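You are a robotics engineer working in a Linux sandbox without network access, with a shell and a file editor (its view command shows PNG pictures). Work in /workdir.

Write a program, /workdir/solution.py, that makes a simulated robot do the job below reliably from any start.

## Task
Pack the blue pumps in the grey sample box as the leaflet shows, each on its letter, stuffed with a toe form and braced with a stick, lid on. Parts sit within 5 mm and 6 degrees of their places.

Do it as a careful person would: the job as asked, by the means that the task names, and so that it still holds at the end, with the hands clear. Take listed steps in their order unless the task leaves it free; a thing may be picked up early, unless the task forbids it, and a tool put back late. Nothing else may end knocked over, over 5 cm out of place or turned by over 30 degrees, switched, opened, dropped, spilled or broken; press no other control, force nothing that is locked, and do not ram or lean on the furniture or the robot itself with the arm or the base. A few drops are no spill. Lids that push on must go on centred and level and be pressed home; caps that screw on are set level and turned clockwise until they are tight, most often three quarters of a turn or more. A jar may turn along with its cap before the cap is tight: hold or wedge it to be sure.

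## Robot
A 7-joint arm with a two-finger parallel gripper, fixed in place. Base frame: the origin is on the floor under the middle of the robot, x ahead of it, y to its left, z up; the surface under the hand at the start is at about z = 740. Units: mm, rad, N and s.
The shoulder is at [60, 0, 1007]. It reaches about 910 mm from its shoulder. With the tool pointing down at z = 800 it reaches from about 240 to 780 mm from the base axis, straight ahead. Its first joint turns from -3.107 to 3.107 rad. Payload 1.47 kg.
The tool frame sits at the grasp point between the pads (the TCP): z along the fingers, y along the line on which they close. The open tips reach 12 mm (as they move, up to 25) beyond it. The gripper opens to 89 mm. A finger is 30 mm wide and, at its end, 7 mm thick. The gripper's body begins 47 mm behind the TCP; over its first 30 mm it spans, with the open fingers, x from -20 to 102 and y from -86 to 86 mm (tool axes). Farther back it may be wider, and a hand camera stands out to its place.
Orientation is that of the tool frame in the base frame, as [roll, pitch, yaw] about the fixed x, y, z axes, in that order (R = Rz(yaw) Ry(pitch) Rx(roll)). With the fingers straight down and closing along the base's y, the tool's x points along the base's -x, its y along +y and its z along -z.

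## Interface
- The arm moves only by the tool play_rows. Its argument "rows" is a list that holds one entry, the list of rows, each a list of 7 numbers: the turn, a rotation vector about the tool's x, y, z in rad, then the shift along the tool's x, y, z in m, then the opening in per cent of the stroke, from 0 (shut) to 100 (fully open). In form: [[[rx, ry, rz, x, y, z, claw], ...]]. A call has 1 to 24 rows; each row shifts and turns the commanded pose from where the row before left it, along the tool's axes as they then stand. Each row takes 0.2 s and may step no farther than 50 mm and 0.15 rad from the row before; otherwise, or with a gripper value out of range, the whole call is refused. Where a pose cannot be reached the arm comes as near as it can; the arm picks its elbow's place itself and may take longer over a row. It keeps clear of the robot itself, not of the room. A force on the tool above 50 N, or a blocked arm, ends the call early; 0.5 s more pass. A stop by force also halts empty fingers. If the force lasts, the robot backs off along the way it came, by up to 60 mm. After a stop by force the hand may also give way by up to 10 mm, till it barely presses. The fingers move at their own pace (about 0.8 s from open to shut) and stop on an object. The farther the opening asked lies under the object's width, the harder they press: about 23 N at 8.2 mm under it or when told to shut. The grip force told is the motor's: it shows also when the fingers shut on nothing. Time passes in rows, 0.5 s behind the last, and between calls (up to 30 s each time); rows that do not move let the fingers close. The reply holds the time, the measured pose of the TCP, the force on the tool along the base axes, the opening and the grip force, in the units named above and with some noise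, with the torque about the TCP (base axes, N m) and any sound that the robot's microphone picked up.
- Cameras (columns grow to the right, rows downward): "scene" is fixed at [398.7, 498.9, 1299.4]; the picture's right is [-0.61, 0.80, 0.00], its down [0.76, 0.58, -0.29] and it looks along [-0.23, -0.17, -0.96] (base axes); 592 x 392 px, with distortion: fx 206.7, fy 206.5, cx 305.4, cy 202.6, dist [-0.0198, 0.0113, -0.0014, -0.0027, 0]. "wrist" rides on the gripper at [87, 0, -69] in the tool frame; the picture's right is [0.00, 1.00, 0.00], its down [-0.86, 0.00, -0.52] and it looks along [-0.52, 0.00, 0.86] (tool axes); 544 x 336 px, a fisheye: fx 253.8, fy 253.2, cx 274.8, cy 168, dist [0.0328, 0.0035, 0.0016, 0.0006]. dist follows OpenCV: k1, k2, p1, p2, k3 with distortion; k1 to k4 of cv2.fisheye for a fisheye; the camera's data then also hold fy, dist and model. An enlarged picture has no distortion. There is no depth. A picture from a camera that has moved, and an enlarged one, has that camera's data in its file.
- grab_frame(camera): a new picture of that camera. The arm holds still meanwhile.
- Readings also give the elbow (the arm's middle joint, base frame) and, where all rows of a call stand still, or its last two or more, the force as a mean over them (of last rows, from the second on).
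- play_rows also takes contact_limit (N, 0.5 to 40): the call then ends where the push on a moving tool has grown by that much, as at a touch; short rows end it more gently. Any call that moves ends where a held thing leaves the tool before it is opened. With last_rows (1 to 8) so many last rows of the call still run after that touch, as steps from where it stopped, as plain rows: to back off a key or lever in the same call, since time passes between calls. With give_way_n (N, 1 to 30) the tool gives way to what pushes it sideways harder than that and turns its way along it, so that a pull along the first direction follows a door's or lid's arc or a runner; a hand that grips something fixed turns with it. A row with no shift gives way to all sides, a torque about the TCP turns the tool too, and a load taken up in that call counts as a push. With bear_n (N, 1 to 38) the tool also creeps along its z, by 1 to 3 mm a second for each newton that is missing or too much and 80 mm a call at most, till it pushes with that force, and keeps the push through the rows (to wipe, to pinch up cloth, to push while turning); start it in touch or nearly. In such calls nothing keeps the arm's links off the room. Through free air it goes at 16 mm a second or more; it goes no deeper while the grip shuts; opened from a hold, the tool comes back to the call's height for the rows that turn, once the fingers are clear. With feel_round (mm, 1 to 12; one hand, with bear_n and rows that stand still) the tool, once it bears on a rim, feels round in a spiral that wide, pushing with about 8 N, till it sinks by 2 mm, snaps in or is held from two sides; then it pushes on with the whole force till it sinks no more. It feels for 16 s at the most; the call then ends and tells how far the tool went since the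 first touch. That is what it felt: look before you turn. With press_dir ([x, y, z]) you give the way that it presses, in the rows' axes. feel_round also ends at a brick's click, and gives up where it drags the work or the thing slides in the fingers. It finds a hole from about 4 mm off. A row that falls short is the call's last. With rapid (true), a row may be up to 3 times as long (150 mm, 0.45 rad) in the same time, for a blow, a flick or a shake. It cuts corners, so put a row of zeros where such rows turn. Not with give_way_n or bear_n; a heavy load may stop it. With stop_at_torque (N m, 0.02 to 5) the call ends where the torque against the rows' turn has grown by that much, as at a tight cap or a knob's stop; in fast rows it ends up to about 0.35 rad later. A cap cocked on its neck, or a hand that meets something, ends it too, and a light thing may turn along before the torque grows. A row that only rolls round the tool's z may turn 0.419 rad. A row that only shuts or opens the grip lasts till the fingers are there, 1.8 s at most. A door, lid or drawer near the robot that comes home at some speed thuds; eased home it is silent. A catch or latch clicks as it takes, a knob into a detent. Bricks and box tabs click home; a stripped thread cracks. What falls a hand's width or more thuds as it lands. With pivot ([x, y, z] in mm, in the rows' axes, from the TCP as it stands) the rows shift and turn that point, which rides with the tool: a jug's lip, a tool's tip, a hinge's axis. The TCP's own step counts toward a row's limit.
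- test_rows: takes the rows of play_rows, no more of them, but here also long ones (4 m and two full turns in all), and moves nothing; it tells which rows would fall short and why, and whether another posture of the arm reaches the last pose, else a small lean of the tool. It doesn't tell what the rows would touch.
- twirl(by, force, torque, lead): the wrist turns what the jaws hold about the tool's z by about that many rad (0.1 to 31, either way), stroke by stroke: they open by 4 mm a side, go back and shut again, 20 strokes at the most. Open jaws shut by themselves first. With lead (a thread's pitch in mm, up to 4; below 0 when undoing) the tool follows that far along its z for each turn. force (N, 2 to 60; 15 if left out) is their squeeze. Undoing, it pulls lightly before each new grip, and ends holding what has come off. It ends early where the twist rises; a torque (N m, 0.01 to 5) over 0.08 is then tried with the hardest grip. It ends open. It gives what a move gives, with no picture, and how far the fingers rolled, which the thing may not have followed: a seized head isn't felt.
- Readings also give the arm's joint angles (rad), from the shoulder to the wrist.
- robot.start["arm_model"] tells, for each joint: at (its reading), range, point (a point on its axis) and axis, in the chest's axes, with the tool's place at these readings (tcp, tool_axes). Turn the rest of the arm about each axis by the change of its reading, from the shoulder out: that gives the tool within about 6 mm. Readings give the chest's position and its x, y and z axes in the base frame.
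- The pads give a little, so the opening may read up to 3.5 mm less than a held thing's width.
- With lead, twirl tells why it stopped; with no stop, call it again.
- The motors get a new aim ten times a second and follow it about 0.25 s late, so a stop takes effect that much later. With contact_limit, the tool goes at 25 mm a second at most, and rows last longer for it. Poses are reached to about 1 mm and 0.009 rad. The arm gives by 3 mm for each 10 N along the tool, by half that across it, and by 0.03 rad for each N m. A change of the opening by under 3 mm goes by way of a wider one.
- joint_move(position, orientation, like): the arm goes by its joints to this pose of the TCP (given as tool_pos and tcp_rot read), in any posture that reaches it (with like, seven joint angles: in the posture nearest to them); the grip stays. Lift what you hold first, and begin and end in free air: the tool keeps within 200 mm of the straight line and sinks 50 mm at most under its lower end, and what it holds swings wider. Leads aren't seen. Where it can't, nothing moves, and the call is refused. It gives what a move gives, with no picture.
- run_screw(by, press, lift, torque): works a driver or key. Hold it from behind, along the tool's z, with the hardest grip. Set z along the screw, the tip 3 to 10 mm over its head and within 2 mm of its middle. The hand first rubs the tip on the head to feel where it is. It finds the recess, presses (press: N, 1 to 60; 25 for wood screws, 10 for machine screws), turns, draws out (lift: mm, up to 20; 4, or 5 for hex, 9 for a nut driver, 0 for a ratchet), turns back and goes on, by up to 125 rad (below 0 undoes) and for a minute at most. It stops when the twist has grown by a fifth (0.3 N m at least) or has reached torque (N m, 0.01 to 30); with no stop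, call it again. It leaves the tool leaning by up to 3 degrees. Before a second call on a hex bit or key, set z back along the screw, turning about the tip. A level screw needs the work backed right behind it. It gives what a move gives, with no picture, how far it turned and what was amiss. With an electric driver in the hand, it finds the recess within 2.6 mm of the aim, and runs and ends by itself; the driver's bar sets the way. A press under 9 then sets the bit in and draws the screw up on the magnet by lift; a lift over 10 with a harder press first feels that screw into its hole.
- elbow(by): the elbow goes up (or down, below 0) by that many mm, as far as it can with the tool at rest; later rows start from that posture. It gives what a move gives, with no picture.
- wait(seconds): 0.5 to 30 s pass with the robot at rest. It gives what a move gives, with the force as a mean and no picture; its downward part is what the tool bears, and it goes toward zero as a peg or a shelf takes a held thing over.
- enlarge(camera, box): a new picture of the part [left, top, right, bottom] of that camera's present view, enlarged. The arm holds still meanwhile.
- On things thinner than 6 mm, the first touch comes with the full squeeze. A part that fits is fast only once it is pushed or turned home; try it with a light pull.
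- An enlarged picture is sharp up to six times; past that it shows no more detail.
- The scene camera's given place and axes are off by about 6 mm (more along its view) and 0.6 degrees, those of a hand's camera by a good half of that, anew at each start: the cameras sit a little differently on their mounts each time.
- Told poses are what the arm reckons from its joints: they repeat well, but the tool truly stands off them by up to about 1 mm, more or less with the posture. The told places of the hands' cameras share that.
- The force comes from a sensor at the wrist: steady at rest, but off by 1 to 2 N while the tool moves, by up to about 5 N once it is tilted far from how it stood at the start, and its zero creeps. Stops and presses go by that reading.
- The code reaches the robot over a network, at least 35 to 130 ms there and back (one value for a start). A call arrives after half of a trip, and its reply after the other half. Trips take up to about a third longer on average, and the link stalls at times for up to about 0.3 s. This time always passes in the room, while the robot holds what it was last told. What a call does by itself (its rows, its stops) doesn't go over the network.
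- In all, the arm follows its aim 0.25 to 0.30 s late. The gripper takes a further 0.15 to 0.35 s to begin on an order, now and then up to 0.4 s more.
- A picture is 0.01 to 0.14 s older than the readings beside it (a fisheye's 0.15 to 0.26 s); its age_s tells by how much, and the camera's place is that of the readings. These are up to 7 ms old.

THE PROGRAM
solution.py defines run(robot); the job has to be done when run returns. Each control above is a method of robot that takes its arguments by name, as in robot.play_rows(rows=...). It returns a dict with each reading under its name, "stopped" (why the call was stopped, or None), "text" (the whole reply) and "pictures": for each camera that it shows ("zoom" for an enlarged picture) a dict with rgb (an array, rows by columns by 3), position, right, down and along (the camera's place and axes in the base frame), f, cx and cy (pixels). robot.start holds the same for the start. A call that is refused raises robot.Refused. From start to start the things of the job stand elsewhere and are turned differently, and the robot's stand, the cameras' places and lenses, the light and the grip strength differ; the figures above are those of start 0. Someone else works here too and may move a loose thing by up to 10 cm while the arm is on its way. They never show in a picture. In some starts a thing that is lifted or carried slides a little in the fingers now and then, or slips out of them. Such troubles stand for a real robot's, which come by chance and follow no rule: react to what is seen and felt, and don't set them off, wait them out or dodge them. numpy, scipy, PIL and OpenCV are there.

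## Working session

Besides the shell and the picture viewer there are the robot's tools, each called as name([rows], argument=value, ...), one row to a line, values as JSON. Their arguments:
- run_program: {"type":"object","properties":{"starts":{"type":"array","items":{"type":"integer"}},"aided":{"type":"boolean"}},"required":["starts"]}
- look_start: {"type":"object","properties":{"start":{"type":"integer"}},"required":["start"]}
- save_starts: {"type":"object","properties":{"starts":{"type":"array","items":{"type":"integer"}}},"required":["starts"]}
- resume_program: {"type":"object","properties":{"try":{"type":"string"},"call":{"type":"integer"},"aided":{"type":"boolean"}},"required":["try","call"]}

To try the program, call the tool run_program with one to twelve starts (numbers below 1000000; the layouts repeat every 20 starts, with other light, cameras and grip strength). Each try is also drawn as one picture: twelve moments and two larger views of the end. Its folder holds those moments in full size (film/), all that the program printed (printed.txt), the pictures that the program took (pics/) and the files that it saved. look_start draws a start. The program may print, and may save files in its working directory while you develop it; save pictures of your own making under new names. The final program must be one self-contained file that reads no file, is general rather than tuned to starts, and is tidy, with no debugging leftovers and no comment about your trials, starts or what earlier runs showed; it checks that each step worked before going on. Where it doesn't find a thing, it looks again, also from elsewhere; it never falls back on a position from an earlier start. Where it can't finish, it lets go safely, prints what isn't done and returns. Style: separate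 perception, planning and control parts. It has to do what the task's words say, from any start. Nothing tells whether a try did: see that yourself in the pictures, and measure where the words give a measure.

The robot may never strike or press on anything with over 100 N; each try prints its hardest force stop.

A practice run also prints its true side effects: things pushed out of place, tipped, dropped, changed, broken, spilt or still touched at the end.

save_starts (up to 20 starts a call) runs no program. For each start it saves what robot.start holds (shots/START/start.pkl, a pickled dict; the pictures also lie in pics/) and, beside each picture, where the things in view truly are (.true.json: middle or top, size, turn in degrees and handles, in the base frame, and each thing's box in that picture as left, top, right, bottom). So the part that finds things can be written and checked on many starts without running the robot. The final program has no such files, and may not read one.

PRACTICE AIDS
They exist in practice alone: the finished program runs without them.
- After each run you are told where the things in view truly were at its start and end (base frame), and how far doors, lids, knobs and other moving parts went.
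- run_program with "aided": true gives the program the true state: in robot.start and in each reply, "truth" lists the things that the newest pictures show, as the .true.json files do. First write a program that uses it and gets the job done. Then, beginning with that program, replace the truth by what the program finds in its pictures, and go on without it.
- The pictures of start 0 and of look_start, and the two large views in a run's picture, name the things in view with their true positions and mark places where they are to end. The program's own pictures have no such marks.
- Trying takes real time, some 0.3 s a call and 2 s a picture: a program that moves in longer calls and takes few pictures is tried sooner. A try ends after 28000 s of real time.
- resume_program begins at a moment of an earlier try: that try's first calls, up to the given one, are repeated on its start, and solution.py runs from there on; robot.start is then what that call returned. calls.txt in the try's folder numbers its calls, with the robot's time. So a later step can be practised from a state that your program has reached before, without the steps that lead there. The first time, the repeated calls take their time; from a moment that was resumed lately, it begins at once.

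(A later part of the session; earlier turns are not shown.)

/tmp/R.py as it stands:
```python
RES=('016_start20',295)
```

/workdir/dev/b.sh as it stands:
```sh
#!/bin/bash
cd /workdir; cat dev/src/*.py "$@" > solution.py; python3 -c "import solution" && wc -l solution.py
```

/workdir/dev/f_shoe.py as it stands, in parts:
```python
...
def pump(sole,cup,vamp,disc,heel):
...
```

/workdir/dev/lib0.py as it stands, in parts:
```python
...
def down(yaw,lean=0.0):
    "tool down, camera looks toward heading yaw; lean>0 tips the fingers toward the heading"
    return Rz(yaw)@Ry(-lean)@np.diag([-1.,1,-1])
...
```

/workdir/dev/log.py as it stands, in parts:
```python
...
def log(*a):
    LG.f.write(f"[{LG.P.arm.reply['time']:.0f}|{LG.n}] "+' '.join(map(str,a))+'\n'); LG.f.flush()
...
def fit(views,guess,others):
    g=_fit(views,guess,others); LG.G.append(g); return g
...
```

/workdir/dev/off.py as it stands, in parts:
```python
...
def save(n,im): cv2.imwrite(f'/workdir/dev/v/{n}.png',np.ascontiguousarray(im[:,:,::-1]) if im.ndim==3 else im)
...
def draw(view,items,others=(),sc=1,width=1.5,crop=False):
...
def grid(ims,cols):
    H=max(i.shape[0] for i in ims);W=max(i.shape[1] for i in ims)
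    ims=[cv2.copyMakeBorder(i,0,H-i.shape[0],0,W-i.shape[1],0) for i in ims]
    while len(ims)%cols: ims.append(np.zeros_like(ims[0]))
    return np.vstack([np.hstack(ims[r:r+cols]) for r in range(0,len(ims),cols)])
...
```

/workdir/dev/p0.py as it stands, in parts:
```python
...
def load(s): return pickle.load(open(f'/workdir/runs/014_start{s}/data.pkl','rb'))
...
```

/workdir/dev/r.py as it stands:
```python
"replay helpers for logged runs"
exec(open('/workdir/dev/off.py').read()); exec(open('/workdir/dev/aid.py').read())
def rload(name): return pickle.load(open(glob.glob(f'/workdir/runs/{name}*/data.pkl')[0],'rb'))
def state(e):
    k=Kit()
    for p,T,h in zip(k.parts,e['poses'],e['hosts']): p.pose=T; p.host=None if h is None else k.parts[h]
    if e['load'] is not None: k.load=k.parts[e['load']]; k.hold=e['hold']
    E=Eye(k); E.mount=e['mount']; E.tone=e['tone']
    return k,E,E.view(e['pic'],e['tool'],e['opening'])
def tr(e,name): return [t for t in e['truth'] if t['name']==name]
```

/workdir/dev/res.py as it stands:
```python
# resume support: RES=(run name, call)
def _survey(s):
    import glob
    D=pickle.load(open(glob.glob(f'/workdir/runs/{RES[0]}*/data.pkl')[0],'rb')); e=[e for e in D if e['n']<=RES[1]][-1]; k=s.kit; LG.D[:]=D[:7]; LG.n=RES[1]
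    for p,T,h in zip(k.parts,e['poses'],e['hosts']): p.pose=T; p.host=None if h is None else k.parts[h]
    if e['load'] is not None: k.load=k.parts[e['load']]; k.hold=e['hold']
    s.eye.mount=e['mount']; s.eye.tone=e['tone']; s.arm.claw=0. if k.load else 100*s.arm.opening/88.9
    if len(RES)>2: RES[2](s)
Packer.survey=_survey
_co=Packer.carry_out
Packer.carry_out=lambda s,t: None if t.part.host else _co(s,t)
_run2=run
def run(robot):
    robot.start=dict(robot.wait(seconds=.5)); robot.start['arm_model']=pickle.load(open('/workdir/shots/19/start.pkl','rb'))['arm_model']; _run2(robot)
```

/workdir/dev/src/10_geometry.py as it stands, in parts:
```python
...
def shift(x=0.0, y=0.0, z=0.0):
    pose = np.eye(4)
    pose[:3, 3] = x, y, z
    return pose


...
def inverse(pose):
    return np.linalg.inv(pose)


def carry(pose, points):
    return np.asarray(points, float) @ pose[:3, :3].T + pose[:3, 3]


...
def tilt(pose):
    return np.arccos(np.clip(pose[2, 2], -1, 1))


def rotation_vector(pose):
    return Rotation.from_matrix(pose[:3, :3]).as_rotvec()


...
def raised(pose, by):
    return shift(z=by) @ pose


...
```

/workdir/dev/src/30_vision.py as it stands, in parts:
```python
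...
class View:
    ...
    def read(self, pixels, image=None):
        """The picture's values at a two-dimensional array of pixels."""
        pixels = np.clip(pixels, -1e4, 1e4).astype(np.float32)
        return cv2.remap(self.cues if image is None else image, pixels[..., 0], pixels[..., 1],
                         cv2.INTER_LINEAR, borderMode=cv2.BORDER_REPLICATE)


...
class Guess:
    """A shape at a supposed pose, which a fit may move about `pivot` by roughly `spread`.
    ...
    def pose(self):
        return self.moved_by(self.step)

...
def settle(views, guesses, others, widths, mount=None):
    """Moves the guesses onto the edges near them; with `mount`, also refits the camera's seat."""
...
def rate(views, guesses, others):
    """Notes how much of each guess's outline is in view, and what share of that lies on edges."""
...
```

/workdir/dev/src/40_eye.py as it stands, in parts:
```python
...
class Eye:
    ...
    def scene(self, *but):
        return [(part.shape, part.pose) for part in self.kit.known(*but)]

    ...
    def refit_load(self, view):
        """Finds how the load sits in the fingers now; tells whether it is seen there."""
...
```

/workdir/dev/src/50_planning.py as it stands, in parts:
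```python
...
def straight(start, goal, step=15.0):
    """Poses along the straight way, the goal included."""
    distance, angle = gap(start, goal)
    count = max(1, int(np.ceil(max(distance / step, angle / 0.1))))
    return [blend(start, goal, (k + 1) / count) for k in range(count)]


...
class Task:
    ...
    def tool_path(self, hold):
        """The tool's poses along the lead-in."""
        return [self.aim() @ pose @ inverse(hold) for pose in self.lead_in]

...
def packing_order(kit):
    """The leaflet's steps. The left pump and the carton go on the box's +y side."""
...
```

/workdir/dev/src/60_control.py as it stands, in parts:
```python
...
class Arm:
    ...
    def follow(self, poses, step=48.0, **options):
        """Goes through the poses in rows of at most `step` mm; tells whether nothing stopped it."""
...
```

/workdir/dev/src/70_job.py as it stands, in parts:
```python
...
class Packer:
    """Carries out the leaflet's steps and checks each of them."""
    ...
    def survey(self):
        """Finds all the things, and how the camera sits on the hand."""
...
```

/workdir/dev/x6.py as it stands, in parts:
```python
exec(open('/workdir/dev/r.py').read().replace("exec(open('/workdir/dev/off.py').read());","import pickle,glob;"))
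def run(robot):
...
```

```bash
cd /workdir; head -22 runs/023_start45/log.txt | cut -c1-190; echo; head -16 runs/023_start47/log.txt | cut -c1-190
```

```text
[8|4]   elbow 54.0 54.0
[16|10]   short 1.7 0.005 q [ -5 -11  21 125   7  34  -5]
[35|14]   elbow 48.0 48.0
[42|18]   elbow 74.0 73.0
[43|20] SURVEY box(1.0,-0.2,0.0,0.2 lid(0.8,0.9,0.0,0.1 divider(-0.3,0.8,0.0,0.1 left pu(0.5,0.0,-0.5,0.2 right p(0.7,-0.5,-0.5,0.1 stick r(0.4,0.8,0.0,-0.3 stick(0.9,-1.0,0.0,-0.1 stick(0.8
[43|20] FETCH divider
[52|23]   elbow 53.0 27.0
[53|25]   #6 locat divider OK m0.69 n241 c0.79 (-0.0,0.6,0.0,0.1|t0/0) 
[56|27]   #7 still divider OK m0.69 n238 c0.76 (-0.0,0.6,0.0,0.1|t0/0) fit(0.3,0.5,0.0,0.0|t0/0)
[60|29]   shut 2.4
[66|31] DELIVER divider
[72|33]   elbow 49.0 49.0
[73|35]   #8 locat box OK m0.71 n251 c0.84 (0.5,-0.3,0.0,0.1|t0/0) 
[73|35]   #8 refit divider OK m0.66 n156 c0.51 (2.6,-0.9,-3.1,0.0|t2/0) dh [2.7 1.3 3.5] [-0.8  1.6 -0. ]
[73|35]   #8 track box OK m0.70 n248 c0.84 (0.1,-0.3,0.0,0.1|t0/0) 
[78|36]   STOP row 17: the force on the tool changed by as muc F [-0.2  0.4  1.4] w 2.4
[78|36] PRINT Once more: stopped in row 17: the force on the tool changed by as much as was asked; the commanded pose now lies on the row's line, as far along as the tool got.
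[83|37]   short 1.5 0.014 q [  2   4  50 121  -2  55 103]
[83|37] DELIVER divider
[85|39]   elbow 50.0 50.0
[86|41]   #9 locat box OK m0.68 n262 c0.80 (-0.8,0.2,0.0,0.1|t0/0) 
[86|41]   #9 refit divider OK m0.48 n149 c0.21 (2.9,-0.6,-21.3,0.6|t2/20) dh [-0.1  0.4  0.9] [-0.  -1.6 -0.4]

[9|3]   short 2.0 0.006 q [  4  -9  73 117  15  36 -10]
[10|4]   elbow 73.0 73.0
[34|13]   short 1.6 0.006 q [-10  10  66 114 -11  62 104]
[35|14]   elbow 66.0 66.0
[44|18]   elbow 94.0 44.0
[44|20] SURVEY box(-0.6,0.6,0.0,-0.5 lid(-0.1,-0.2,0.0,-0.5 divider(0.3,-0.4,0.0,0.2 left pu(-0.6,0.3,-0.5,0.2 right p(-0.3,0.1,-0.5,-0.1 stick r(0.1,-0.6,0.0,-0.3 stick(-0.2,-0.3,0.0,-0.3 s
[44|20] FETCH divider
[53|23]   elbow 39.0 31.0
[54|25]   #6 locat divider OK m0.74 n236 c0.81 (0.2,-0.4,0.0,0.3|t0/0) 
[57|27]   #7 still divider OK m0.70 n216 c0.70 (0.2,-0.4,0.0,0.3|t0/0) fit(0.2,-0.5,0.0,0.3|t0/0)
[62|29]   shut 2.3
[68|31] DELIVER divider
[75|34]   elbow 43.0 43.0
[76|36]   #8 locat box OK m0.66 n247 c0.79 (-0.9,0.8,0.0,-0.5|t0/0) 
[76|36]   #8 refit divider OK m0.63 n149 c0.52 (4.4,-0.4,-6.3,0.4|t3/0) dh [4.5 0.6 6.9] [-0.6  3.3 -0.1]
[76|36]   #8 track box OK m0.66 n243 c0.79 (-1.2,0.9,0.0,-0.5|t0/0) 
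```

```bash
cd /workdir; cat dev/off.py | head -60; cat dev/p0.py; grep -A7 "DELIVER toe form" runs/016_start20/log.txt | grep -E "refit|STOP|track" | cut -c1-150; grep VERIFY runs/016_start20/log.txt | cut -c1-120; sed -n '/FETCH toe form/,$p' runs/023_start48/log.txt | grep -E "STOP|VERIFY|refit|FETCH" | cut -c1-150 | head -30
```

```text
"offline helpers on top of src"
import sys,glob,json,pickle,os
for f in sorted(glob.glob('/workdir/dev/src/*.py')): exec(compile(open(f).read(),f,'exec'))
def save(n,im): cv2.imwrite(f'/workdir/dev/v/{n}.png',np.ascontiguousarray(im[:,:,::-1]) if im.ndim==3 else im)
def pic(path):
    c=json.load(open(path[:-4]+'.json')); c['rgb']=cv2.imread(path)[:,:,::-1].copy(); return c
def calviews(n='005'):
    C=pickle.load(open(f'/workdir/dev/cal_{n}.pkl','rb')); V={}
    for k,c in C.items():
        d=dict(c); d.update(position=c['p'],right=c['R'][0],down=c['R'][1],along=c['R'][2],cx=c['cx']+.5,cy=c['cy']+.5); V[k]=View(d)
    return V
def draw(view,items,others=(),sc=1,width=1.5,crop=False):
    im=cv2.resize(view.rgb,None,fx=sc,fy=sc,interpolation=cv2.INTER_CUBIC); P=[]
    for i,(s,p) in enumerate(items):
        o=Outline(view,s,p,[x for j,x in enumerate(items) if j!=i]+list(others),4); off,w=o.match(width)
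        for q,a,b,pl,k in zip(o.pixels,off,w,o.plain,o.scales):
            col=(0,255,0) if b>0 and abs(a)<max(1.2,k*.8) else ((255,160,0) if pl else (255,0,0))
            u,v=((q+.5)*sc).astype(int); im[v:v+1+(sc>1),u:u+1+(sc>1)]=col
        P.append(o.pixels)
    if crop:
        P=np.vstack(P)*sc
        if len(P):
            c=(P.min(0)+P.max(0))/2; h=int((P.max(0)-P.min(0)).max()/2+12); im=cv2.resize(cv2.getRectSubPix(im,(2*h,2*h),tuple(map(float,np.round(c)+.5))),(crop,crop),interpolation=cv2.INTER_AREA)
        else: im=cv2.resize(im,(crop,crop))
    return im
def grid(ims,cols):
    H=max(i.shape[0] for i in ims);W=max(i.shape[1] for i in ims)
    ims=[cv2.copyMakeBorder(i,0,H-i.shape[0],0,W-i.shape[1],0) for i in ims]
    while len(ims)%cols: ims.append(np.zeros_like(ims[0]))
    return np.vstack([np.hstack(ims[r:r+cols]) for r in range(0,len(ims),cols)])
def shapefit(build,x0,sig,views,others=(),widths=(4,3,2,1.5,1,1,.8),verbose=True,count=400):
    "build(x)->list of (pieces,pose)"
    x=np.array(x0,float); x0=x.copy(); sig=np.broadcast_to(np.array(sig,float),x.shape)
    for wd in widths:
        items=[(Shape(p),T) for p,T in build(x)]
        O=[(i,Outline(v,s,T,[y for j,y in enumerate(items) if j!=i]+list(others),wd*2.5,count)) for v in views for i,(s,T) in enumerate(items)]
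        O=[(i,o) for i,o in O if len(o.points)]
        M=[o.match(wd) for _,o in O]
        off=np.concatenate([m[0]/o.scales for m,(_,o) in zip(M,O)]); w=np.concatenate([m[1]*o.weights for m,(_,o) in zip(M,O)])
        def sl(x):
            B=build(x); cs=[np.concatenate([q for q,_ in p])[items[i][0].kept].reshape(-1,3) for i,(p,T) in enumerate(B)]; r=[]
            for i,o in O:
                e=items[i][0].edges[o.edges]; P=cs[i][e[:,0]]*(1-o.shares)+cs[i][e[:,1]]*o.shares
                r.append(np.sum((o.view.project(carry(B[i][1],P))-o.pixels)*o.normals,1)/o.scales)
            return np.concatenate(r)
        J=np.stack([sl(x+np.eye(len(x))[k]*sig[k]*.01)/.01 for k in range(len(x))],1); d=np.zeros(len(x))
        for it in range(8):
            r=off-J@d; ww=w/(1+(r/(wd*.5))**2)**2/.7**2
            d=np.linalg.solve(J.T@(J*ww[:,None])+np.eye(len(x)),J.T@(ww*off)-(x-x0)/sig)
        x=x+d*sig
        if verbose: print(wd,len(off),'med',np.median(np.abs(off[w>0])).round(2),'inl',np.mean((np.abs(off)<1)&(w>0)).round(2))
    return x
np.set_printoptions(suppress=True,linewidth=200,precision=2)
exec(open('/workdir/dev/off.py').read()); exec(open('/workdir/dev/aid.py').read())
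def load(s): return pickle.load(open(f'/workdir/runs/014_start{s}/data.pkl','rb'))
STARTS=[20,21,22,23,24,25,26,27,28,29,31,36]
import time
def mkviews(d,idx,mount=np.zeros(6),tone=1.0): return [View(d['D'][i]['pic'],mount,d['D'][i]['tool'],d['D'][i]['opening'],tone) for i in idx]
def truekit(d,upto=4):
    k=Kit()
    for e in d['D'][:upto]: take_truth(k,e['truth'])
    return k
def table_tone(views,kit):
    px=[]
    for v in views:
        P=np.stack(np.meshgrid(np.arange(4,540,8.),np.arange(4,330,8.)),-1).reshape(-1,2); P=P[v.shows(P)]
        dep,col,own=cast(v.origin,v.rays(P),[(p.shape,p.pose) for p in kit.known()]+v.hand)
        P=P[(own==0)&(col==COLOUR_INDEX['table'])].astype(int); px.append(v.rgb[P[:,1],P[:,0]])
    return [np.median(p,axis=0) if len(p)>30 else None for p in px]
def err(p,part): return min((inverse(q)@p for q in part.equals(part.pose)),key=lambda e:abs(heading(e)))
def sh(e,n=0): return f'{e[0,3]:.{n}f},{e[1,3]:.{n}f},{np.degrees(heading(e)):.{n}f}'
def err(p,part): return min((inverse(part.pose@q)@p for q in part.symmetries),key=lambda e:abs(heading(e)))
[182|94]   #23 refit toe form OK m0.47 n101 c0.69 (-0.1,1.8,-0.3,-0.4|t6/5) dh [-0.6  0.6  0.2] [-0.3 -0.3  0.5]
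[182|94]   #23 track left pump OK m0.50 n218 c0.69 (0.4,1.0,-0.3,-0.0|t0/0) 
[187|96]   #24 refit toe form OK m0.53 n100 c0.50 (1.0,2.1,-0.3,-0.7|t5/5) dh [-0.7 -0.2  0.5] [-0.1 -0.2  0.5]
[187|96]   #24 track left pump OK m0.47 n157 c0.60 (0.3,0.2,-0.3,-0.3|t0/0) 
[200|102]   #25 track toe form OK m0.63 n96 c0.75 (-0.4,0.5,-0.1,-0.6|t0/0) 
[229|116]   #28 refit toe form OK m0.46 n95 c0.62 (0.8,1.6,-0.6,0.5|t8/8) dh [-1.7 -0.4  1. ] [ 0.2 -0.6 -0.1]
[229|116]   #28 track right pump OK m0.50 n251 c0.59 (-0.2,-1.4,-0.4,-0.0|t1/0) 
[234|118]   #29 refit toe form OK m0.63 n93 c0.60 (1.2,2.1,-1.8,-0.1|t8/8) dh [-0.9  0.1  0.7] [-0.4 -0.2  0.1]
[234|118]   #29 track right pump OK m0.43 n152 c0.51 (-0.7,-1.1,-0.4,-0.0|t1/0) 
[247|124]   #30 track toe form OK m0.67 n91 c0.71 (-1.0,0.5,-0.3,0.3|t1/1) 
[81|41] VERIFY divider est [-0.4 -0.2  0.4] 0.4 true [-0.3  0.7  0. ] -0.0
[119|61] VERIFY left pump est [-0.8  1.2  0.2] 0.3 true [-0.3  1.2  0.5] 0.0
[159|81] VERIFY right pump est [-0.   1.   0.1] 0.2 true [-1.1  1.1  0.5] 0.0
[200|102] VERIFY toe form est [-2.1 -0.9  0.1] 2.6 true [-1.4 -1.4 -0.5] 3.0
[247|124] VERIFY toe form est [-2.5 -0.6  0.2] 4.3 true [-2.1 -2.1 -0.5] 4.0
[311|147] VERIFY stick est [-2.6 -0.5 -0.5] 0.0 true [-0.7 -0.7 -0.4] -5.1
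[414|194] VERIFY stick est [-1.7 -0.4 -0.6] 0.1 true [-0.  -1.4 -0.2] -3.0
[517|241] VERIFY carton est [ 1.4 -1.   0.9] -0.2 true [ 1.1 -0.6  1. ] -0.0
[561|262] VERIFY sachet est [0.  3.5 0.4] -1.0 true [0.3 5.  6. ] -2.0
[175|84] FETCH toe form
[199|97]   #23 refit toe form OK m0.45 n98 c0.61 (-1.3,1.7,0.9,0.2|t5/5) dh [-0.   0.1 -0. ] [0.3 0.5 0.3]
[204|99]   #24 refit toe form OK m0.54 n96 c0.47 (-0.6,1.3,0.1,-0.7|t6/6) dh [-0.9  0.1  0.7] [-0.5 -0.8  0.7]
[207|100]   STOP row 10: the force on the tool changed by as muc F [-0.2 -0.8 -0.3] w 18.0
[216|105]   #25 refit toe form OK m0.47 n95 c0.62 (-1.1,1.5,0.3,-0.7|t5/5) dh [-0.  -0.   0.3] [ 0.3  0.2 -0.4]
[221|107]   #26 refit toe form OK m0.51 n98 c0.44 (-0.2,1.7,-0.3,-0.9|t6/5) dh [-0.5  0.5  0.1] [-0.5 -0.1  0.3]
[225|108]   STOP row 12: the force on the tool changed by as muc F [-0.6 -1.1  0.2] w 18.0
[234|113]   #27 refit toe form OK m0.47 n98 c0.61 (0.0,1.7,-0.0,-0.5|t4/5) dh [-0.  -0.7  0.3] [ 0.9 -0.  -0.5]
[239|115]   #28 refit toe form OK m0.53 n96 c0.56 (0.6,2.1,-1.4,-0.3|t5/6) dh [-0.5  0.1  0.3] [-0.4 -0.2  0.4]
[242|116]   STOP row 13: the force on the tool changed by as muc F [ 0.2 -0.3 -0.2] w 18.0
[251|121]   #29 refit toe form OK m0.47 n96 c0.62 (-0.1,1.8,-1.2,-0.3|t5/5) dh [0.2 0.1 0.3] [ 0.4  0.2 -0.5]
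[257|123]   #30 refit toe form OK m0.53 n94 c0.52 (0.2,1.9,-0.7,0.1|t5/5) dh [-0.5  0.1 -0.1] [-0.  -0.2  0. ]
[270|129] VERIFY toe form est [-2.4 -0.3  0.2] 0.3 true [-3.2 -0.2 -0.5] 0.0
[270|129] FETCH toe form
[298|143]   #34 refit toe form OK m0.51 n100 c0.55 (-0.6,1.4,0.1,0.8|t8/9) dh [-0.5 -0.2 -0. ] [ 0.3 -0.5 -0.2]
[304|144]   STOP row 18: the force on the tool changed by as muc F [0.5 0.2 0.2] w 18.0
[311|148]   #35 refit toe form OK m0.53 n101 c0.57 (-0.5,1.3,-0.3,1.1|t7/9) dh [-0.3 -0.3  0.1] [ 0.3 -0.  -0.2]
[316|149]   STOP row 18: the force on the tool changed by as muc F [ 0.2 -0.4  0.4] w 18.0
[324|153]   #36 refit toe form OK m0.51 n100 c0.57 (-0.0,1.6,-0.5,0.6|t8/9) dh [-0.2  0.2  0.1] [-0.1 -0.1 -0.1]
[329|154]   STOP row 18: the force on the tool changed by as muc F [ 0.2 -0.1  0.1] w 18.0
[336|158]   #37 refit toe form OK m0.52 n100 c0.58 (-0.5,1.4,-0.3,0.6|t8/9) dh [-0.  -0.2  0.2] [0.1 0.1 0.1]
[342|159]   STOP row 18: the force on the tool changed by as muc F [0.3 0.4 0.2] w 18.0
[349|163]   #38 refit toe form OK m0.52 n101 c0.62 (-0.9,1.9,-0.4,1.0|t8/9) dh [-0.2  0.1 -0.2] [ 0.3 -0.1 -0.3]
[354|165]   #39 refit toe form OK m0.59 n100 c0.43 (0.3,1.6,-0.7,1.2|t7/9) dh [-0.4 -0.3  0.1] [-0.  -0.   0.3]
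[356|166]   STOP row 3: the force on the tool changed by as much F [-0.7  0.4  0.8] w 18.0
[364|171]   #40 refit toe form OK m0.52 n98 c0.60 (0.4,2.3,-0.9,1.2|t8/9) dh [-0.1  0.2  0.4] [ 0.2 -0.1 -0.5]
[370|173]   #41 refit toe form OK m0.60 n101 c0.45 (0.5,1.4,-0.7,1.4|t8/9) dh [-0.3 -0.1 -0.2] [-0.2  0.1  0.4]
[371|174]   STOP row 4: the force on the tool changed by as much F [-1.2  0.   0.7] w 18.0
[379|179]   #42 refit toe form OK m0.52 n99 c0.63 (-0.3,1.9,-0.9,1.3|t8/9) dh [0.  0.5 0.4] [ 0.2 -0.1 -0.4]
[385|181]   #43 refit toe form OK m0.62 n101 c0.50 (0.1,1.6,-0.8,1.0|t8/9) dh [-0.1 -0.6 -0.3] [0.  0.1 0.4]
```

```bash
cd /workdir; cat > /tmp/a.py <<'E'
exec(open('/workdir/dev/r.py').read())
ims=[]
for name,i in (('016_start20',24),('023_start41',24),('016_start20',29),('023_start48',39)):
    D=rload(name); e=D[i+1] if 0 else D[i]; k,E,v=state(e)
    f=k.load; pump=k.pumps[k.forms.index(f)]
    P=inverse(pump.pose); T=P@e['tool']; F=P@f.pose
    print(name,'tool',T[:3,3],'z',T[:3,2],'x',T[:3,0],'form',F[:3,3],np.degrees(rotation_vector(F)))
    ims.append(draw(v,[(f.shape,f.pose),(pump.shape,pump.pose)],v.hand+[(k.box.shape,k.box.pose)],sc=2)[100:640,250:850])
save('a',grid(ims,2))
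E
python3 /tmp/a.py
```

```text
016_start20 tool [-11.5  -8.3  73. ] z [-0.2  0.1 -1. ] x [-1.  -0.   0.2] form [12.5 -3.7 22.7] [ 4.7 -0.3 -0.2]
023_start41 tool [-14.6  -5.2  70.1] z [ 0.   0.1 -1. ] x [-1.  0. -0.] form [14.1 -1.7 21.6] [ 5.3 -0.2 -2.3]
016_start20 tool [-18.2  -0.4  70.3] z [-0.   0.1 -1. ] x [-1. -0.  0.] form [10.8  6.1 21.4] [7.9 0.1 0.1]
023_start48 tool [-12.3   2.3  72.7] z [-0.2  0.2 -1. ] x [-1.   0.1  0.2] form [12.   7.3 22.2] [ 7.6 -0.3 -3.7]
```

View /workdir/dev/v/a.png

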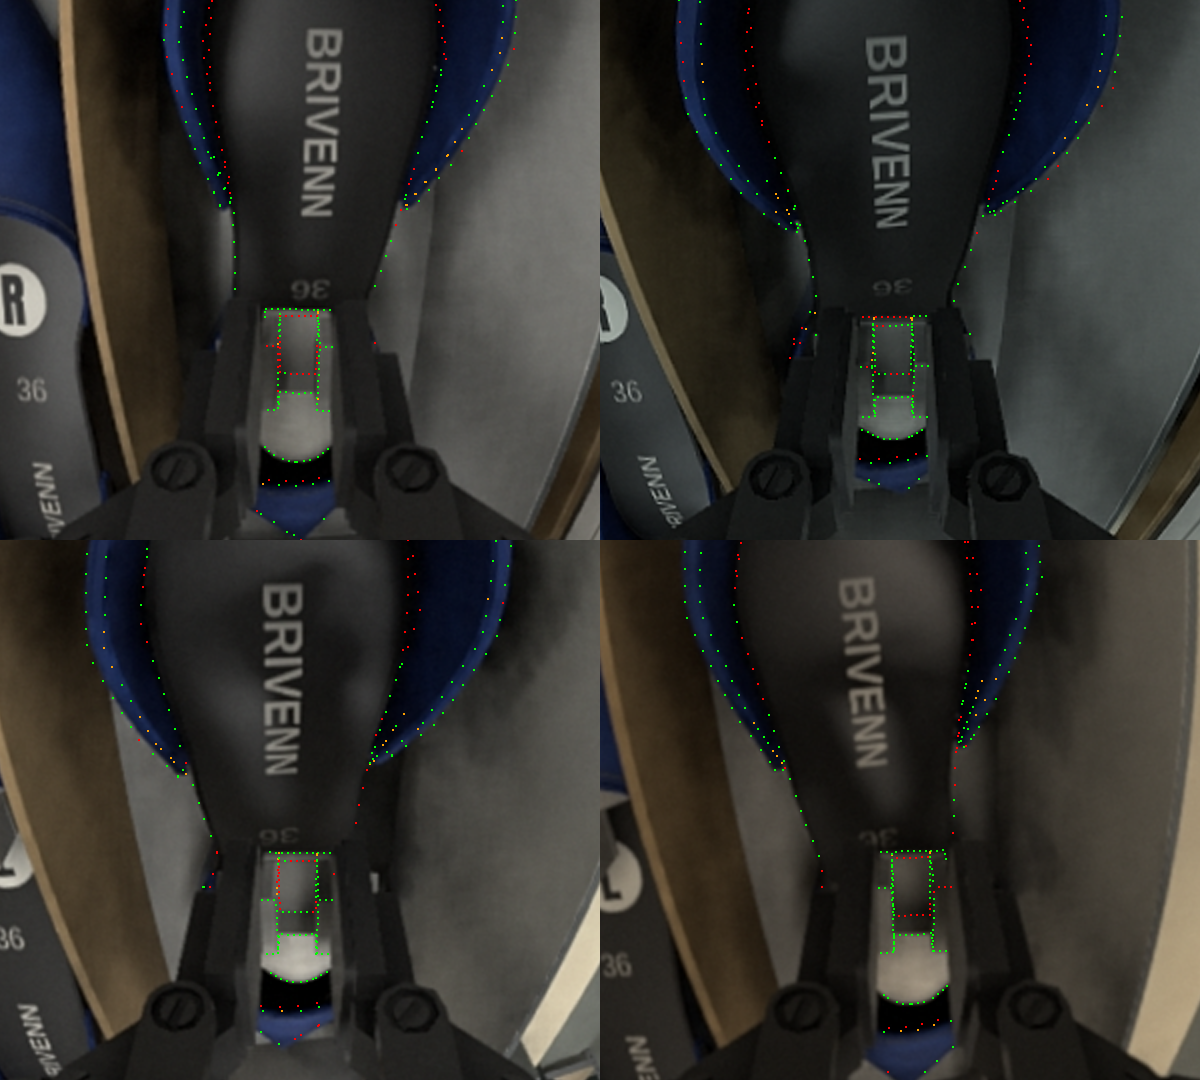

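```bash
cd /workdir; cat > /tmp/X0.py <<'E'
def pack(s):
    s.survey(); k=s.kit; arm=s.arm; task=[t for t in packing_order(k) if t.part is k.load][0]; P=task.host.pose
    r=arm.robot.wait(seconds=.5); F0=np.array(r['ft_force']); M0=np.array(r['torque'])
    path=task.tool_path(k.hold); way=straight(arm.pose,path[0],30)[:-1]+straight(raised(path[0],12),path[0],4)+[T for a,b in zip(path,path[1:]) for T in straight(a,b,4)]
    for T in way:
        try: arm.follow([T],step=4,contact_limit=12)
        except Trouble as e: log(e)
        r=arm.robot.wait(seconds=.5); F=(np.array(r['ft_force'])-F0)@P[:3,:3]; M=(np.array(r['torque'])-M0)@P[:3,:3]*1000
        log('form',carry(inverse(P)@arm.pose@k.hold,(0,0,0)),'F',F,'M',M.round())
        if np.linalg.norm(F)>9: break
Packer.pack=pack
E
echo "RES=('023_start41',92)" > /tmp/R.py; dev/b.sh dev/log.py dev/res.py /tmp/R.py /tmp/X0.py
```

```text
1987 solution.py
```

resume_program(try="023_start41", call=92, aided=true)

```text
start 41: the program ran to its end; ended at 223 s after 32 calls; force stops 0; side effects: bp form1 is still touched; picture: runs/024_start41/film.png
truly, at the start (base frame, mm): sample box middle [522.0, -7.0, 787.0], turned -90.0 degrees; sample box lid middle [501.0, 333.0, 756.0], turned 3.0 degrees; box divider middle [360.0, 45.0, 775.0], turned -93.0 degrees; left blue pump middle [468.0, -314.0, 781.0], turned -180.0 degrees; pulp toe form middle [559.0, -215.0, 755.0], turned -179.0 degrees; shoe stick middle [635.0, -359.0, 759.0], turned -166.0 degrees; right blue pump middle [364.0, -326.0, 781.0], turned 177.0 degrees; pulp toe form middle [556.0, -334.0, 755.0], turned -180.0 degrees; shoe stick middle [675.0, -349.0, 759.0], turned -166.0 degrees; drying sachet middle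 [547.0, -405.0, 748.0], turned -89.0 degrees; heel tip carton middle [736.0, 248.0, 752.0], turned -162.0 degrees; flannel middle [456.0, -593.0, 757.0], its own corners [[350.0, -578.0, 742.0], [440.0, -631.0, 742.0], [558.0, -621.0, 741.0], [480.0, -529.0, 741.0]], 23% lying open
truly, at the end (base frame, mm): sample box middle [523.0, -7.0, 787.0], turned -90.0 degrees; sample box lid middle [501.0, 333.0, 756.0], turned 3.0 degrees; box divider middle [523.0, 16.0, 777.0], turned 90.0 degrees; left blue pump middle [566.0, 15.0, 783.0], turned -179.0 degrees; shoe stick middle [635.0, -359.0, 759.0], turned -166.0 degrees; right blue pump middle [472.0, 15.0, 783.0], turned 0.0 degrees; pulp toe form middle [566.0, -38.0, 767.0], turned 178.0 degrees; drying sachet middle [547.0, -405.0, 748.0], turned -89.0 degrees; heel tip carton middle [736.0, 248.0, 752.0], turned -162.0 degrees; leaflet middle [722.0, 0.0, 963.0], turned -90.0 degrees; stick rest middle [654.0, -354.0, 750.0], turned -76.0 degrees
```

```bash
cd /workdir; grep -v short runs/024_start41/log.txt | cut -c1-150; echo "RES=('023_start48',143)" > /tmp/R.py; dev/b.sh dev/log.py dev/res.py /tmp/R.py /tmp/X0.py
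```

```text
[192|93] form [12.4 -2.  30.7] F [ 0.   0.5 -0.2] M [-60.   1. -10.]
[195|94] form [11.9 -1.5 25.4] F [-0.4 -0.1 -0.3] M [ 10. -50. -10.]
[197|95] form [11.8 -2.4 22.6] F [-0.5  0.2 -0.5] M [-21. -70. -10.]
[199|96] form [15.4 -2.2 20.6] F [-0.2  0.1 -0.5] M [-10. -20.   0.]
[201|97] form [18.5 -1.5 19.7] F [ 0.  -0.2 -0.5] M [ 30.  -0. -10.]
[203|98] form [22.1 -2.4 17.8] F [-0.7  0.  -0.3] M [  -1. -100.  -10.]
[205|99] form [24.5 -1.9 17.6] F [-0.3  0.  -0.7] M [ 10. -30.   0.]
[207|100] form [27.5 -3.3 15.9] F [-1.3 -2.9  2.7] M [ -0. -20. -20.]
[209|101] form [32.8 -1.4 14.4] F [ 0.2 -0.1  2.1] M [ -21. -140.   10.]
[211|102] form [34.5 -1.3 13.6] F [-0.2  0.   3. ] M [-50.  -9.  -0.]
[213|103] form [38.8 -2.3 12.4] F [-0.9  0.9  2.7] M [-51. -60. -10.]
[216|104] form [43.4 -2.5 10.8] F [-0.2 -0.7  2.8] M [-81. -59. -20.]
[218|105] form [47.5 -2.5  9.3] F [-0.1  0.2  0.1] M [-40. -30.  -0.]
[220|106] form [50.8 -1.7  9.4] F [-0.5 -0.1 -0.7] M [ 19. -60. -10.]
[222|107] form [53.2 -2.1  9.2] F [-0.3  0.3 -0.7] M [-40. -40. -10.]
[222|107] END cpu 0
1987 solution.py
```

resume_program(try="023_start48", call=143, aided=true)

```text
start 48: the program ran to its end; ended at 332 s after 26 calls; force stops 0; side effects: bp form0 is still touched; picture: runs/025_start48/film.png
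truly, at the start (base frame, mm): sample box middle [343.0, 404.0, 787.0], turned -40.0 degrees; sample box lid middle [108.0, 581.0, 756.0], turned 44.0 degrees; box divider middle [254.0, 263.0, 775.0], turned -43.0 degrees; left blue pump middle [558.0, 107.0, 781.0], turned -134.0 degrees; pulp toe form middle [545.0, 266.0, 755.0], turned -146.0 degrees; shoe stick middle [675.0, 263.0, 759.0], turned -149.0 degrees; right blue pump middle [490.0, 46.0, 781.0], turned -135.0 degrees; pulp toe form middle [639.0, 159.0, 755.0], turned -136.0 degrees; shoe stick middle [711.0, 285.0, 759.0], turned -149.0 degrees; drying sachet middle [697.0, 124.0, 748.0], turned -39.0 degrees; heel tip carton middle [331.0, 729.0, 752.0], turned -160.0 degrees; leaflet middle [510.0, 510.0, 963.0], turned -45.0 degrees
truly, at the end (base frame, mm): sample box middle [343.0, 404.0, 787.0], turned -40.0 degrees; sample box lid middle [108.0, 581.0, 756.0], turned 44.0 degrees; box divider middle [325.0, 419.0, 777.0], turned 140.0 degrees; left blue pump middle [353.0, 451.0, 783.0], turned -129.0 degrees; pulp toe form middle [268.0, 402.0, 772.0], turned 46.0 degrees; shoe stick middle [675.0, 263.0, 759.0], turned -149.0 degrees; right blue pump middle [293.0, 380.0, 783.0], turned 50.0 degrees; pulp toe form middle [392.0, 420.0, 763.0], turned -129.0 degrees; shoe stick middle [711.0, 285.0, 759.0], turned -149.0 degrees; drying sachet middle [697.0, 124.0, 748.0], turned -39.0 degrees; heel tip carton middle [331.0, 729.0, 752.0], turned -160.0 degrees; leaflet middle [510.0, 510.0, 963.0], turned -45.0 degrees; stick rest middle [692.0, 274.0, 750.0], turned -59.0 degrees
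```

```bash
cd /workdir; grep -v short runs/025_start48/log.txt | cut -c1-150
```

```text
[302|144] form [11.6  7.6 91.4] F [ 0.1 -0.3 -0.2] M [ 37.  18. -10.]
[306|145] form [12.1  7.6 67.7] F [ 0.2 -0.4 -0.3] M [60. 37.  1.]
[309|146] form [11.9  8.1 45.4] F [ 0.1 -0.3 -0.1] M [ 37.  18. -10.]
[312|147] form [12.2  7.7 29.8] F [ 0.1 -0.2  0. ] M [28. -3.  0.]
[314|148] form [11.9  8.3 26.5] F [ 0.1 -0.3 -0.2] M [51. 16. -9.]
[316|149] form [12.2  6.9 22.4] F [0.  0.1 0.2] M [-29. -11.  -0.]
[319|150] form [15.6  7.4 20.8] F [ 0.5 -0.8  2.4] M [-44. -10.  -0.]
[321|151] form [18.1  7.9 20.4] F [ 0.  -0.9  3. ] M [-62. -51. -11.]
[323|152] form [21.4  8.  18.9] F [-1.  -0.5  4.3] M [ -38. -110.  -40.]
[326|153] form [23.9  7.3 18.1] F [-1.1 -0.3  6.4] M [-101.  -97.  -31.]
[328|154] form [28.2  7.1 16.7] F [-2.5 -1.1  8.5] M [-33. -40.  60.]
[330|155] form [31.4  6.7 15.4] F [-0.9 -0.7  9.5] M [-166.  -34.  -32.]
[330|155] END cpu 1
```

```bash
cd /workdir
cat > /tmp/a.py <<'E'
exec(open('/workdir/dev/r.py').read())
ims=[]
for name,i in (('023_start41',8),('023_start47',8),('023_start45',8)):
    D=rload(name); e=D[i]; k,E,v=state(e); f=k.load
    im=draw(v,[(f.shape,f.pose)],v.hand+[(k.box.shape,k.box.pose)],sc=2)
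    E.refit_load(v)
    ims+=[im[:,330:770],draw(v,[(f.shape,f.pose)],v.hand+[(k.box.shape,k.box.pose)],sc=2)[:,330:770]]
save('a',grid([ims[1],ims[2],ims[3]],3))
E
python3 /tmp/a.py
```

```text
(no output)
```

View /workdir/dev/v/a.png

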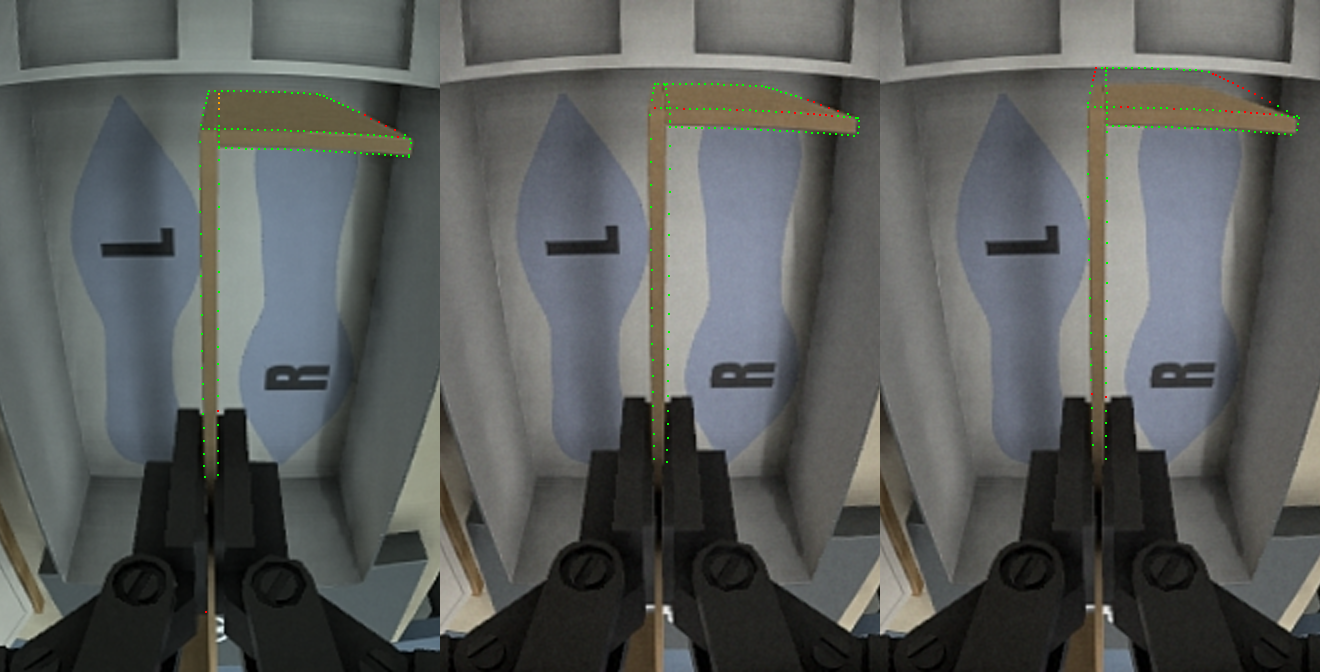

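```bash
cd /workdir; cat > dev/t_hold.py <<'E'
exec(open('/workdir/dev/r.py').read())
NAMES={'divider':'box divider','left pump':'left blue pump','right pump':'right blue pump','toe form':'pulp toe form','stick':'shoe stick','carton':'heel tip carton','sachet':'drying sachet','lid':'sample box lid'}
def cerr(part,pose,e):
    c=carry(pose,part.shape.middle); T=[t for t in e['truth'] if t['name']==NAMES[part.name]]
    if not T: return None,None
    t=min(T,key=lambda t:np.linalg.norm(c-t['centre'])); return (c-t['centre'])@pose[:3,:3],t.get('tilt')
def firsts(pat):
    for d in sorted(glob.glob(f'/workdir/runs/{pat}')):
        D=pickle.load(open(d+'/data.pkl','rb'))
        for i,e in enumerate(D):
            if e['load'] is not None and D[i-1]['load'] is None: yield os.path.basename(d),i,D
if __name__=='__main__':
  for n,i,D in firsts('023*'):
    e=D[i]; k,E,v=state(e); p=k.load; o=''
    if p.name not in sys.argv[1:] and len(sys.argv)>1: continue
    sc=E.scene(p); sp=(0.7,0.6,3,0.03,0.04,0.03)
    g0=Guess(p.shape,k.hold,sp,shift(z=12),rides=True); rate([v],[g0],sc)
    g1=Guess(p.shape,k.hold,sp,shift(z=12),rides=True); settle([v],[g1],sc,(2.5,1.4,.9))
    g2=fit([v],Guess(p.shape,k.hold,sp,shift(z=12),rides=True),sc)
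    for g in (g0,g1,g2):
        d,t=cerr(p,v.tool@g.pose,e); o+=f' | m{g.merit:.2f} c{g.colour:.2f} {d} t{np.degrees(tilt(v.tool@g.pose)):.1f}'
    print(n[-2:],p.name[:7].ljust(7),t,o)
E
python3 dev/t_hold.py divider 'left pump' 'right pump' stick
```

```text
41 divider 0  | m0.70 c0.51 [-0.7  0.7 -0.4] t0.3 | m0.78 c0.56 [-0.2  0.6 -0.6] t0.1 | m0.78 c0.56 [-0.2  0.6 -0.6] t0.1
41 left pu 3  | m0.20 c0.53 [-1.3  1.3  0.8] t0.2 | m0.66 c0.57 [-2.1 -0.2 -0.6] t2.2 | m0.66 c0.57 [-2.  -0.1 -0.6] t2.3
41 right p 4  | m0.17 c0.48 [0.1 0.9 7. ] t0.2 | m0.66 c0.50 [-1.6 -0.3  0.5] t4.7 | m0.67 c0.50 [-1.6 -0.4  0.5] t4.7
42 divider 0  | m0.61 c0.56 [-0.7  0.8  0.6] t0.1 | m0.87 c0.55 [ 1.1  1.  -1.8] t1.8 | m0.87 c0.54 [ 1.1  0.7 -2. ] t1.7
42 left pu 3  | m0.21 c0.56 [-0.9  2.1  1.9] t0.1 | m0.60 c0.59 [-2.1  0.9  0.7] t2.7 | m0.61 c0.57 [-2.   0.9  0.8] t2.7
42 right p 3  | m0.15 c0.57 [-2.   0.7  0.8] t0.3 | m0.63 c0.64 [-1.9 -1.1  0.4] t3.4 | m0.64 c0.64 [-1.9 -1.1  0.5] t3.4
43 divider 0  | m0.72 c0.62 [ 0.4 -0.2  1.1] t0.3 | m0.77 c0.68 [-0.2 -0.2  1.5] t0.5 | m0.78 c0.67 [-0.2 -0.1  1.5] t0.4
43 left pu 2  | m0.40 c0.62 [-1.7 -0.1  0.9] t0.3 | m0.63 c0.63 [-2.1 -0.6  0.5] t1.6 | m0.62 c0.64 [-2.  -0.6  0.5] t1.5
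43 right p 3  | m0.13 c0.55 [-1.9  2.   1.5] t0.4 | m0.64 c0.59 [-2.1  0.2  0.7] t2.9 | m0.63 c0.58 [-2.1  0.3  0.7] t3.3
44 divider 0  | m0.52 c0.60 [ 0.5  0.4 -0.1] t0.4 | m0.71 c0.68 [ 1.1 -0.7 -0.9] t0.6 | m0.72 c0.64 [ 1.2 -0.2 -0.8] t0.6
44 left pu 2  | m0.15 c0.50 [-0.6  1.8  1.7] t0.2 | m0.61 c0.51 [-1.2  0.2 -0.8] t2.4 | m0.61 c0.50 [-1.1  0.2 -0.6] t2.5
44 right p 3  | m0.22 c0.49 [-1.2  0.4  1.3] t0.0 | m0.60 c0.51 [-1.9 -0.6 -1.7] t2.0 | m0.61 c0.52 [-2.  -0.6 -1.3] t2.3
44 stick   9  | m0.69 c0.55 [ 0.1  0.5 -0.1] t13.6 | m0.72 c0.56 [ 0.7  0.3 -1.4] t13.4 | m0.72 c0.56 [ 0.8  0.3 -1.3] t13.4
44 stick   9  | m0.56 c0.59 [ 0.5 -0.9 -0.5] t13.8 | m0.65 c0.63 [ 0.4  0.2 -1.3] t13.9 | m0.65 c0.63 [ 0.4  0.1 -1.3] t13.9
45 divider 0  | m0.50 c0.52 [-0.3  0.3  0.4] t0.2 | m0.60 c0.60 [0.3 0.1 0.7] t0.2 | m0.66 c0.51 [ 1.4 -0.5 -3.2] t1.9
46 divider 0  | m0.72 c0.49 [ 0.  -0.5  0.6] t0.1 | m0.78 c0.50 [-0.6 -0.7  0.6] t0.2 | m0.78 c0.50 [-0.6 -0.7  0.6] t0.2
46 left pu 3  | m0.19 c0.64 [-1.6  0.6  1.4] t0.2 | m0.62 c0.67 [-2.2 -0.8  0.1] t2.1 | m0.63 c0.67 [-2.3 -0.8  0.2] t2.1
46 right p 3  | m0.19 c0.53 [-2.3  0.7  1.6] t0.1 | m0.66 c0.56 [-1.9 -0.8  1.1] t2.9 | m0.67 c0.57 [-1.9 -0.8  0.9] t2.8
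47 divider 0  | m0.61 c0.57 [-0.2  0.1  0.6] t0.1 | m0.64 c0.60 [-0.4  0.1  1.1] t0.5 | m0.63 c0.52 [ 1.9 -0.  -6.5] t3.5
48 divider 1  | m0.69 c0.70 [-1.  -0.1  0.1] t0.3 | m0.73 c0.72 [-0.7 -0.3  0.6] t0.2 | m0.72 c0.72 [-0.7 -0.3  0.6] t0.2
48 left pu 2  | m0.31 c0.49 [-1.8  0.3  2.3] t0.3 | m0.59 c0.49 [-2.  -0.3 -0.1] t2.1 | m0.59 c0.48 [-2.  -0.3  0.1] t2.2
48 right p 3  | m0.17 c0.51 [-1.3  1.1  3.9] t0.2 | m0.62 c0.54 [-1.6 -0.4  0.6] t2.9 | m0.63 c0.54 [-1.5 -0.3  0.4] t2.9
```

```bash
cd /workdir; sed -n '/FETCH stick/,$p' runs/023_start44/log.txt | grep -vE "elbow|track (left|right|box)" | cut -c1-140 | head -60; grep -B4 -A8 "left the tool; the comman F" runs/023_start46/log.txt | cut -c1-130
```

```text
[433|215] FETCH stick
[438|217]   short 1.6 0.005 q [18 25 -2 98  1 57 54]
[443|219]   #53 locat stick OK m0.78 n102 c0.90 (-0.5,-0.0,0.0,0.5|t0/9) 
[446|221]   #54 still stick OK m0.75 n121 c0.78 (-0.5,-0.0,0.0,0.5|t0/9) fit(-0.7,-0.0,0.0,0.4|t0/9)
[450|223]   shut 6.8
[456|225] DELIVER stick
[464|227]   short 1.9 0.007 q [ 45   9  11 124   7  34 102]
[465|229]   #55 locat box OK m0.42 n91 c0.42 (-1.6,0.4,0.0,0.0|t0/0) 
[465|229]   #55 refit stick OK m0.72 n51 c0.56 (0.5,0.5,-1.4,0.5|t13/9) dh [0.7 0.2 1.2] [-0.2  0.1  0. ]
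[465|229]   #55 track toe form OK m0.56 n87 c0.74 (0.2,1.0,-0.1,-0.5|t0/0) 
[469|231]   #56 refit stick OK m0.68 n49 c0.54 (0.9,0.5,-0.5,0.7|t14/9) dh [ 0.5  0.2 -1.4] [-0.2  0.3 -0.2]
[469|231]   #56 track toe form OK m0.56 n89 c0.41 (0.6,0.7,-0.1,-0.6|t0/0) 
[479|236]   #57 track stick OK m0.76 n84 c0.67 (-0.6,0.3,0.0,0.2|t10/11) 
[479|236] VERIFY stick est [-0.6 -0.2  0. ] -0.4 true [ 0.4 -0.  -0.2] -1.0
[479|236] FETCH stick
[484|238]   short 1.6 0.006 q [19 30 -1 81  1 69 57]
[489|240]   #58 locat stick OK m0.77 n101 c0.90 (-0.8,-0.1,0.0,0.5|t0/9) 
[493|242]   #59 still stick OK m0.69 n120 c0.75 (-0.8,-0.1,0.0,0.5|t0/9) fit(-1.0,0.6,0.0,0.6|t0/9)
[497|244]   shut 6.8
[504|246] DELIVER stick
[514|248]   short 1.6 0.004 q [ 29  12  34 117 -11  67 -59]
[515|250]   #60 locat box OK m0.54 n121 c0.58 (-0.3,0.4,0.0,0.2|t0/0) 
[515|250]   #60 refit stick OK m0.65 n66 c0.63 (0.2,0.5,-1.3,-0.3|t14/9) dh [-0.1 -1.1  0.8] [0.9 1.  0.7]
[515|250]   #60 track toe form OK m0.54 n89 c0.67 (-1.4,0.7,-0.4,-0.2|t1/1) 
[520|252]   #61 refit stick OK m0.70 n58 c0.59 (-0.7,0.0,-0.4,0.3|t14/10) dh [-0.1  0.7 -0.8] [-0.4 -0.7 -0.9]
[520|252]   #61 track toe form OK m0.44 n90 c0.44 (-1.6,0.8,-0.4,-0.3|t1/1) 
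[522|253]   STOP row 9: the force on the tool changed by as much F [-0.5 -0.5 -0.4] w 6.8
[524|254] PRINT Once more: the stick does not go in.
[527|255] DELIVER stick
[529|258]   #62 locat box OK m0.56 n124 c0.64 (0.3,0.4,0.0,0.1|t0/0) 
[529|258]   #62 refit stick OK m0.66 n64 c0.66 (0.0,0.7,-0.8,-0.4|t14/10) dh [-0.1 -0.7  0.4] [0.5 0.4 0.7]
[529|258]   #62 track toe form OK m0.56 n88 c0.74 (-1.1,0.4,-0.4,-0.2|t1/1) 
[534|260]   #63 refit stick OK m0.72 n59 c0.62 (-0.5,-0.3,-0.1,0.3|t14/10) dh [-0.1  0.8 -0.7] [-0.5 -0.4 -0.6]
[534|260]   #63 track toe form OK m0.47 n88 c0.54 (-1.5,0.5,-0.4,-0.2|t1/1) 
[537|261]   STOP row 12: the force on the tool changed by as muc F [-0.6  0.  -0.1] w 6.8
[544|265]   #64 track stick OK m0.75 n78 c0.75 (-2.8,-0.3,-1.2,0.1|t10/11) 
[544|265] VERIFY stick est [-2.9  0.8 -0.5] 0.8 true [-1.1  0.6  0.6] 1.0
[544|265] TURN_BOX lid
[553|270]   #65 locat box OK m0.45 n130 c0.56 (-0.1,0.5,0.0,0.0|t0/0) 
[555|272]   #66 still box FAIL m0.27 n235 c0.23 (-0.1,0.5,0.0,0.0|t0/0) fit(-4.0,0.5,0.0,-0.1|t0/0)
[555|272] PRINT Once more: the box is not under the hand.
[556|273] TURN_BOX lid
[560|277]   #67 locat box OK m0.44 n130 c0.53 (-0.5,0.5,0.0,0.0|t0/0) 
[562|279]   #68 still box FAIL m0.28 n223 c0.23 (-0.5,0.5,0.0,0.0|t0/0) fit(-0.2,0.1,0.0,0.1|t0/0)
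[562|279] PRINT Once more: the box is not under the hand.
[563|280] TURN_BOX lid
[567|284]   #69 locat box OK m0.44 n137 c0.57 (-0.4,0.3,0.0,0.1|t0/0) 
[569|286]   #70 still box FAIL m0.30 n236 c0.24 (-0.4,0.3,0.0,0.1|t0/0) fit(-0.2,0.5,0.0,0.1|t0/0)
[569|286] PRINT Once more: the box is not under the hand.
[570|287] TURN_BOX lid
[574|291]   #71 locat box OK m0.45 n131 c0.54 (-0.4,0.5,0.0,0.0|t0/0) 
[576|293]   #72 still box FAIL m0.27 n252 c0.22 (-0.4,0.5,0.0,0.0|t0/0) fit(-3.9,0.6,0.0,-0.2|t0/0)
[576|293] PRINT Once more: the box is not under the hand.
[577|294] TURN_BOX lid
[580|298]   #73 locat box OK m0.44 n134 c0.58 (-0.3,0.3,0.0,0.0|t0/0) 
[582|300]   #74 still box FAIL m0.28 n252 c0.22 (-0.3,0.3,0.0,0.0|t0/0) fit(-3.8,0.5,0.0,-0.1|t0/0)
[582|300] PRINT Once more: the box is not under the hand.
[583|301] TURN_BOX lid
[587|305]   #75 locat box OK m0.44 n133 c0.56 (-0.4,0.5,0.0,-0.0|t0/0) 
[589|307]   #76 still box FAIL m0.30 n256 c0.24 (-0.4,0.5,0.0,-0.0|t0/0) fit(-3.9,0.5,0.0,-0.2|t0/0)
[86|42]   #11 locat left pump OK m0.70 n206 c0.63 (-1.3,-0.1,-0.5,0.5|t0/0) 
[89|44]   #12 still left pump OK m0.73 n206 c0.60 (-1.3,-0.1,-0.5,0.5|t0/0) fit(-1.1,-0.5,-0.5,0.5|t0/0)
[93|46]   shut 6.0
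[100|48] DELIVER left pump
[102|49]   STOP row 7: the held thing left the tool; the comman F [-0.6  3.6 -0.2] w 0.0
[102|49] PRINT Once more: stopped in row 7: the held thing left the tool; the commanded pose is now the measured one.
[103|50] FETCH left pump
[106|53]   #13 locat left pump OK m0.69 n271 c0.73 (-0.9,-0.7,-0.5,-0.4|t0/0) 
[106|53] PRINT Once more: the left pump is not where it was.
[106|53] FETCH left pump
[110|56]   #14 locat left pump OK m0.68 n209 c0.61 (-1.0,-0.8,-0.5,-0.3|t0/0) 
[113|58]   #15 still left pump OK m0.70 n203 c0.59 (-1.0,-0.8,-0.5,-0.3|t0/0) fit(-1.1,-0.8,-0.5,-0.3|t0/0)
[117|60]   shut 6.0
```

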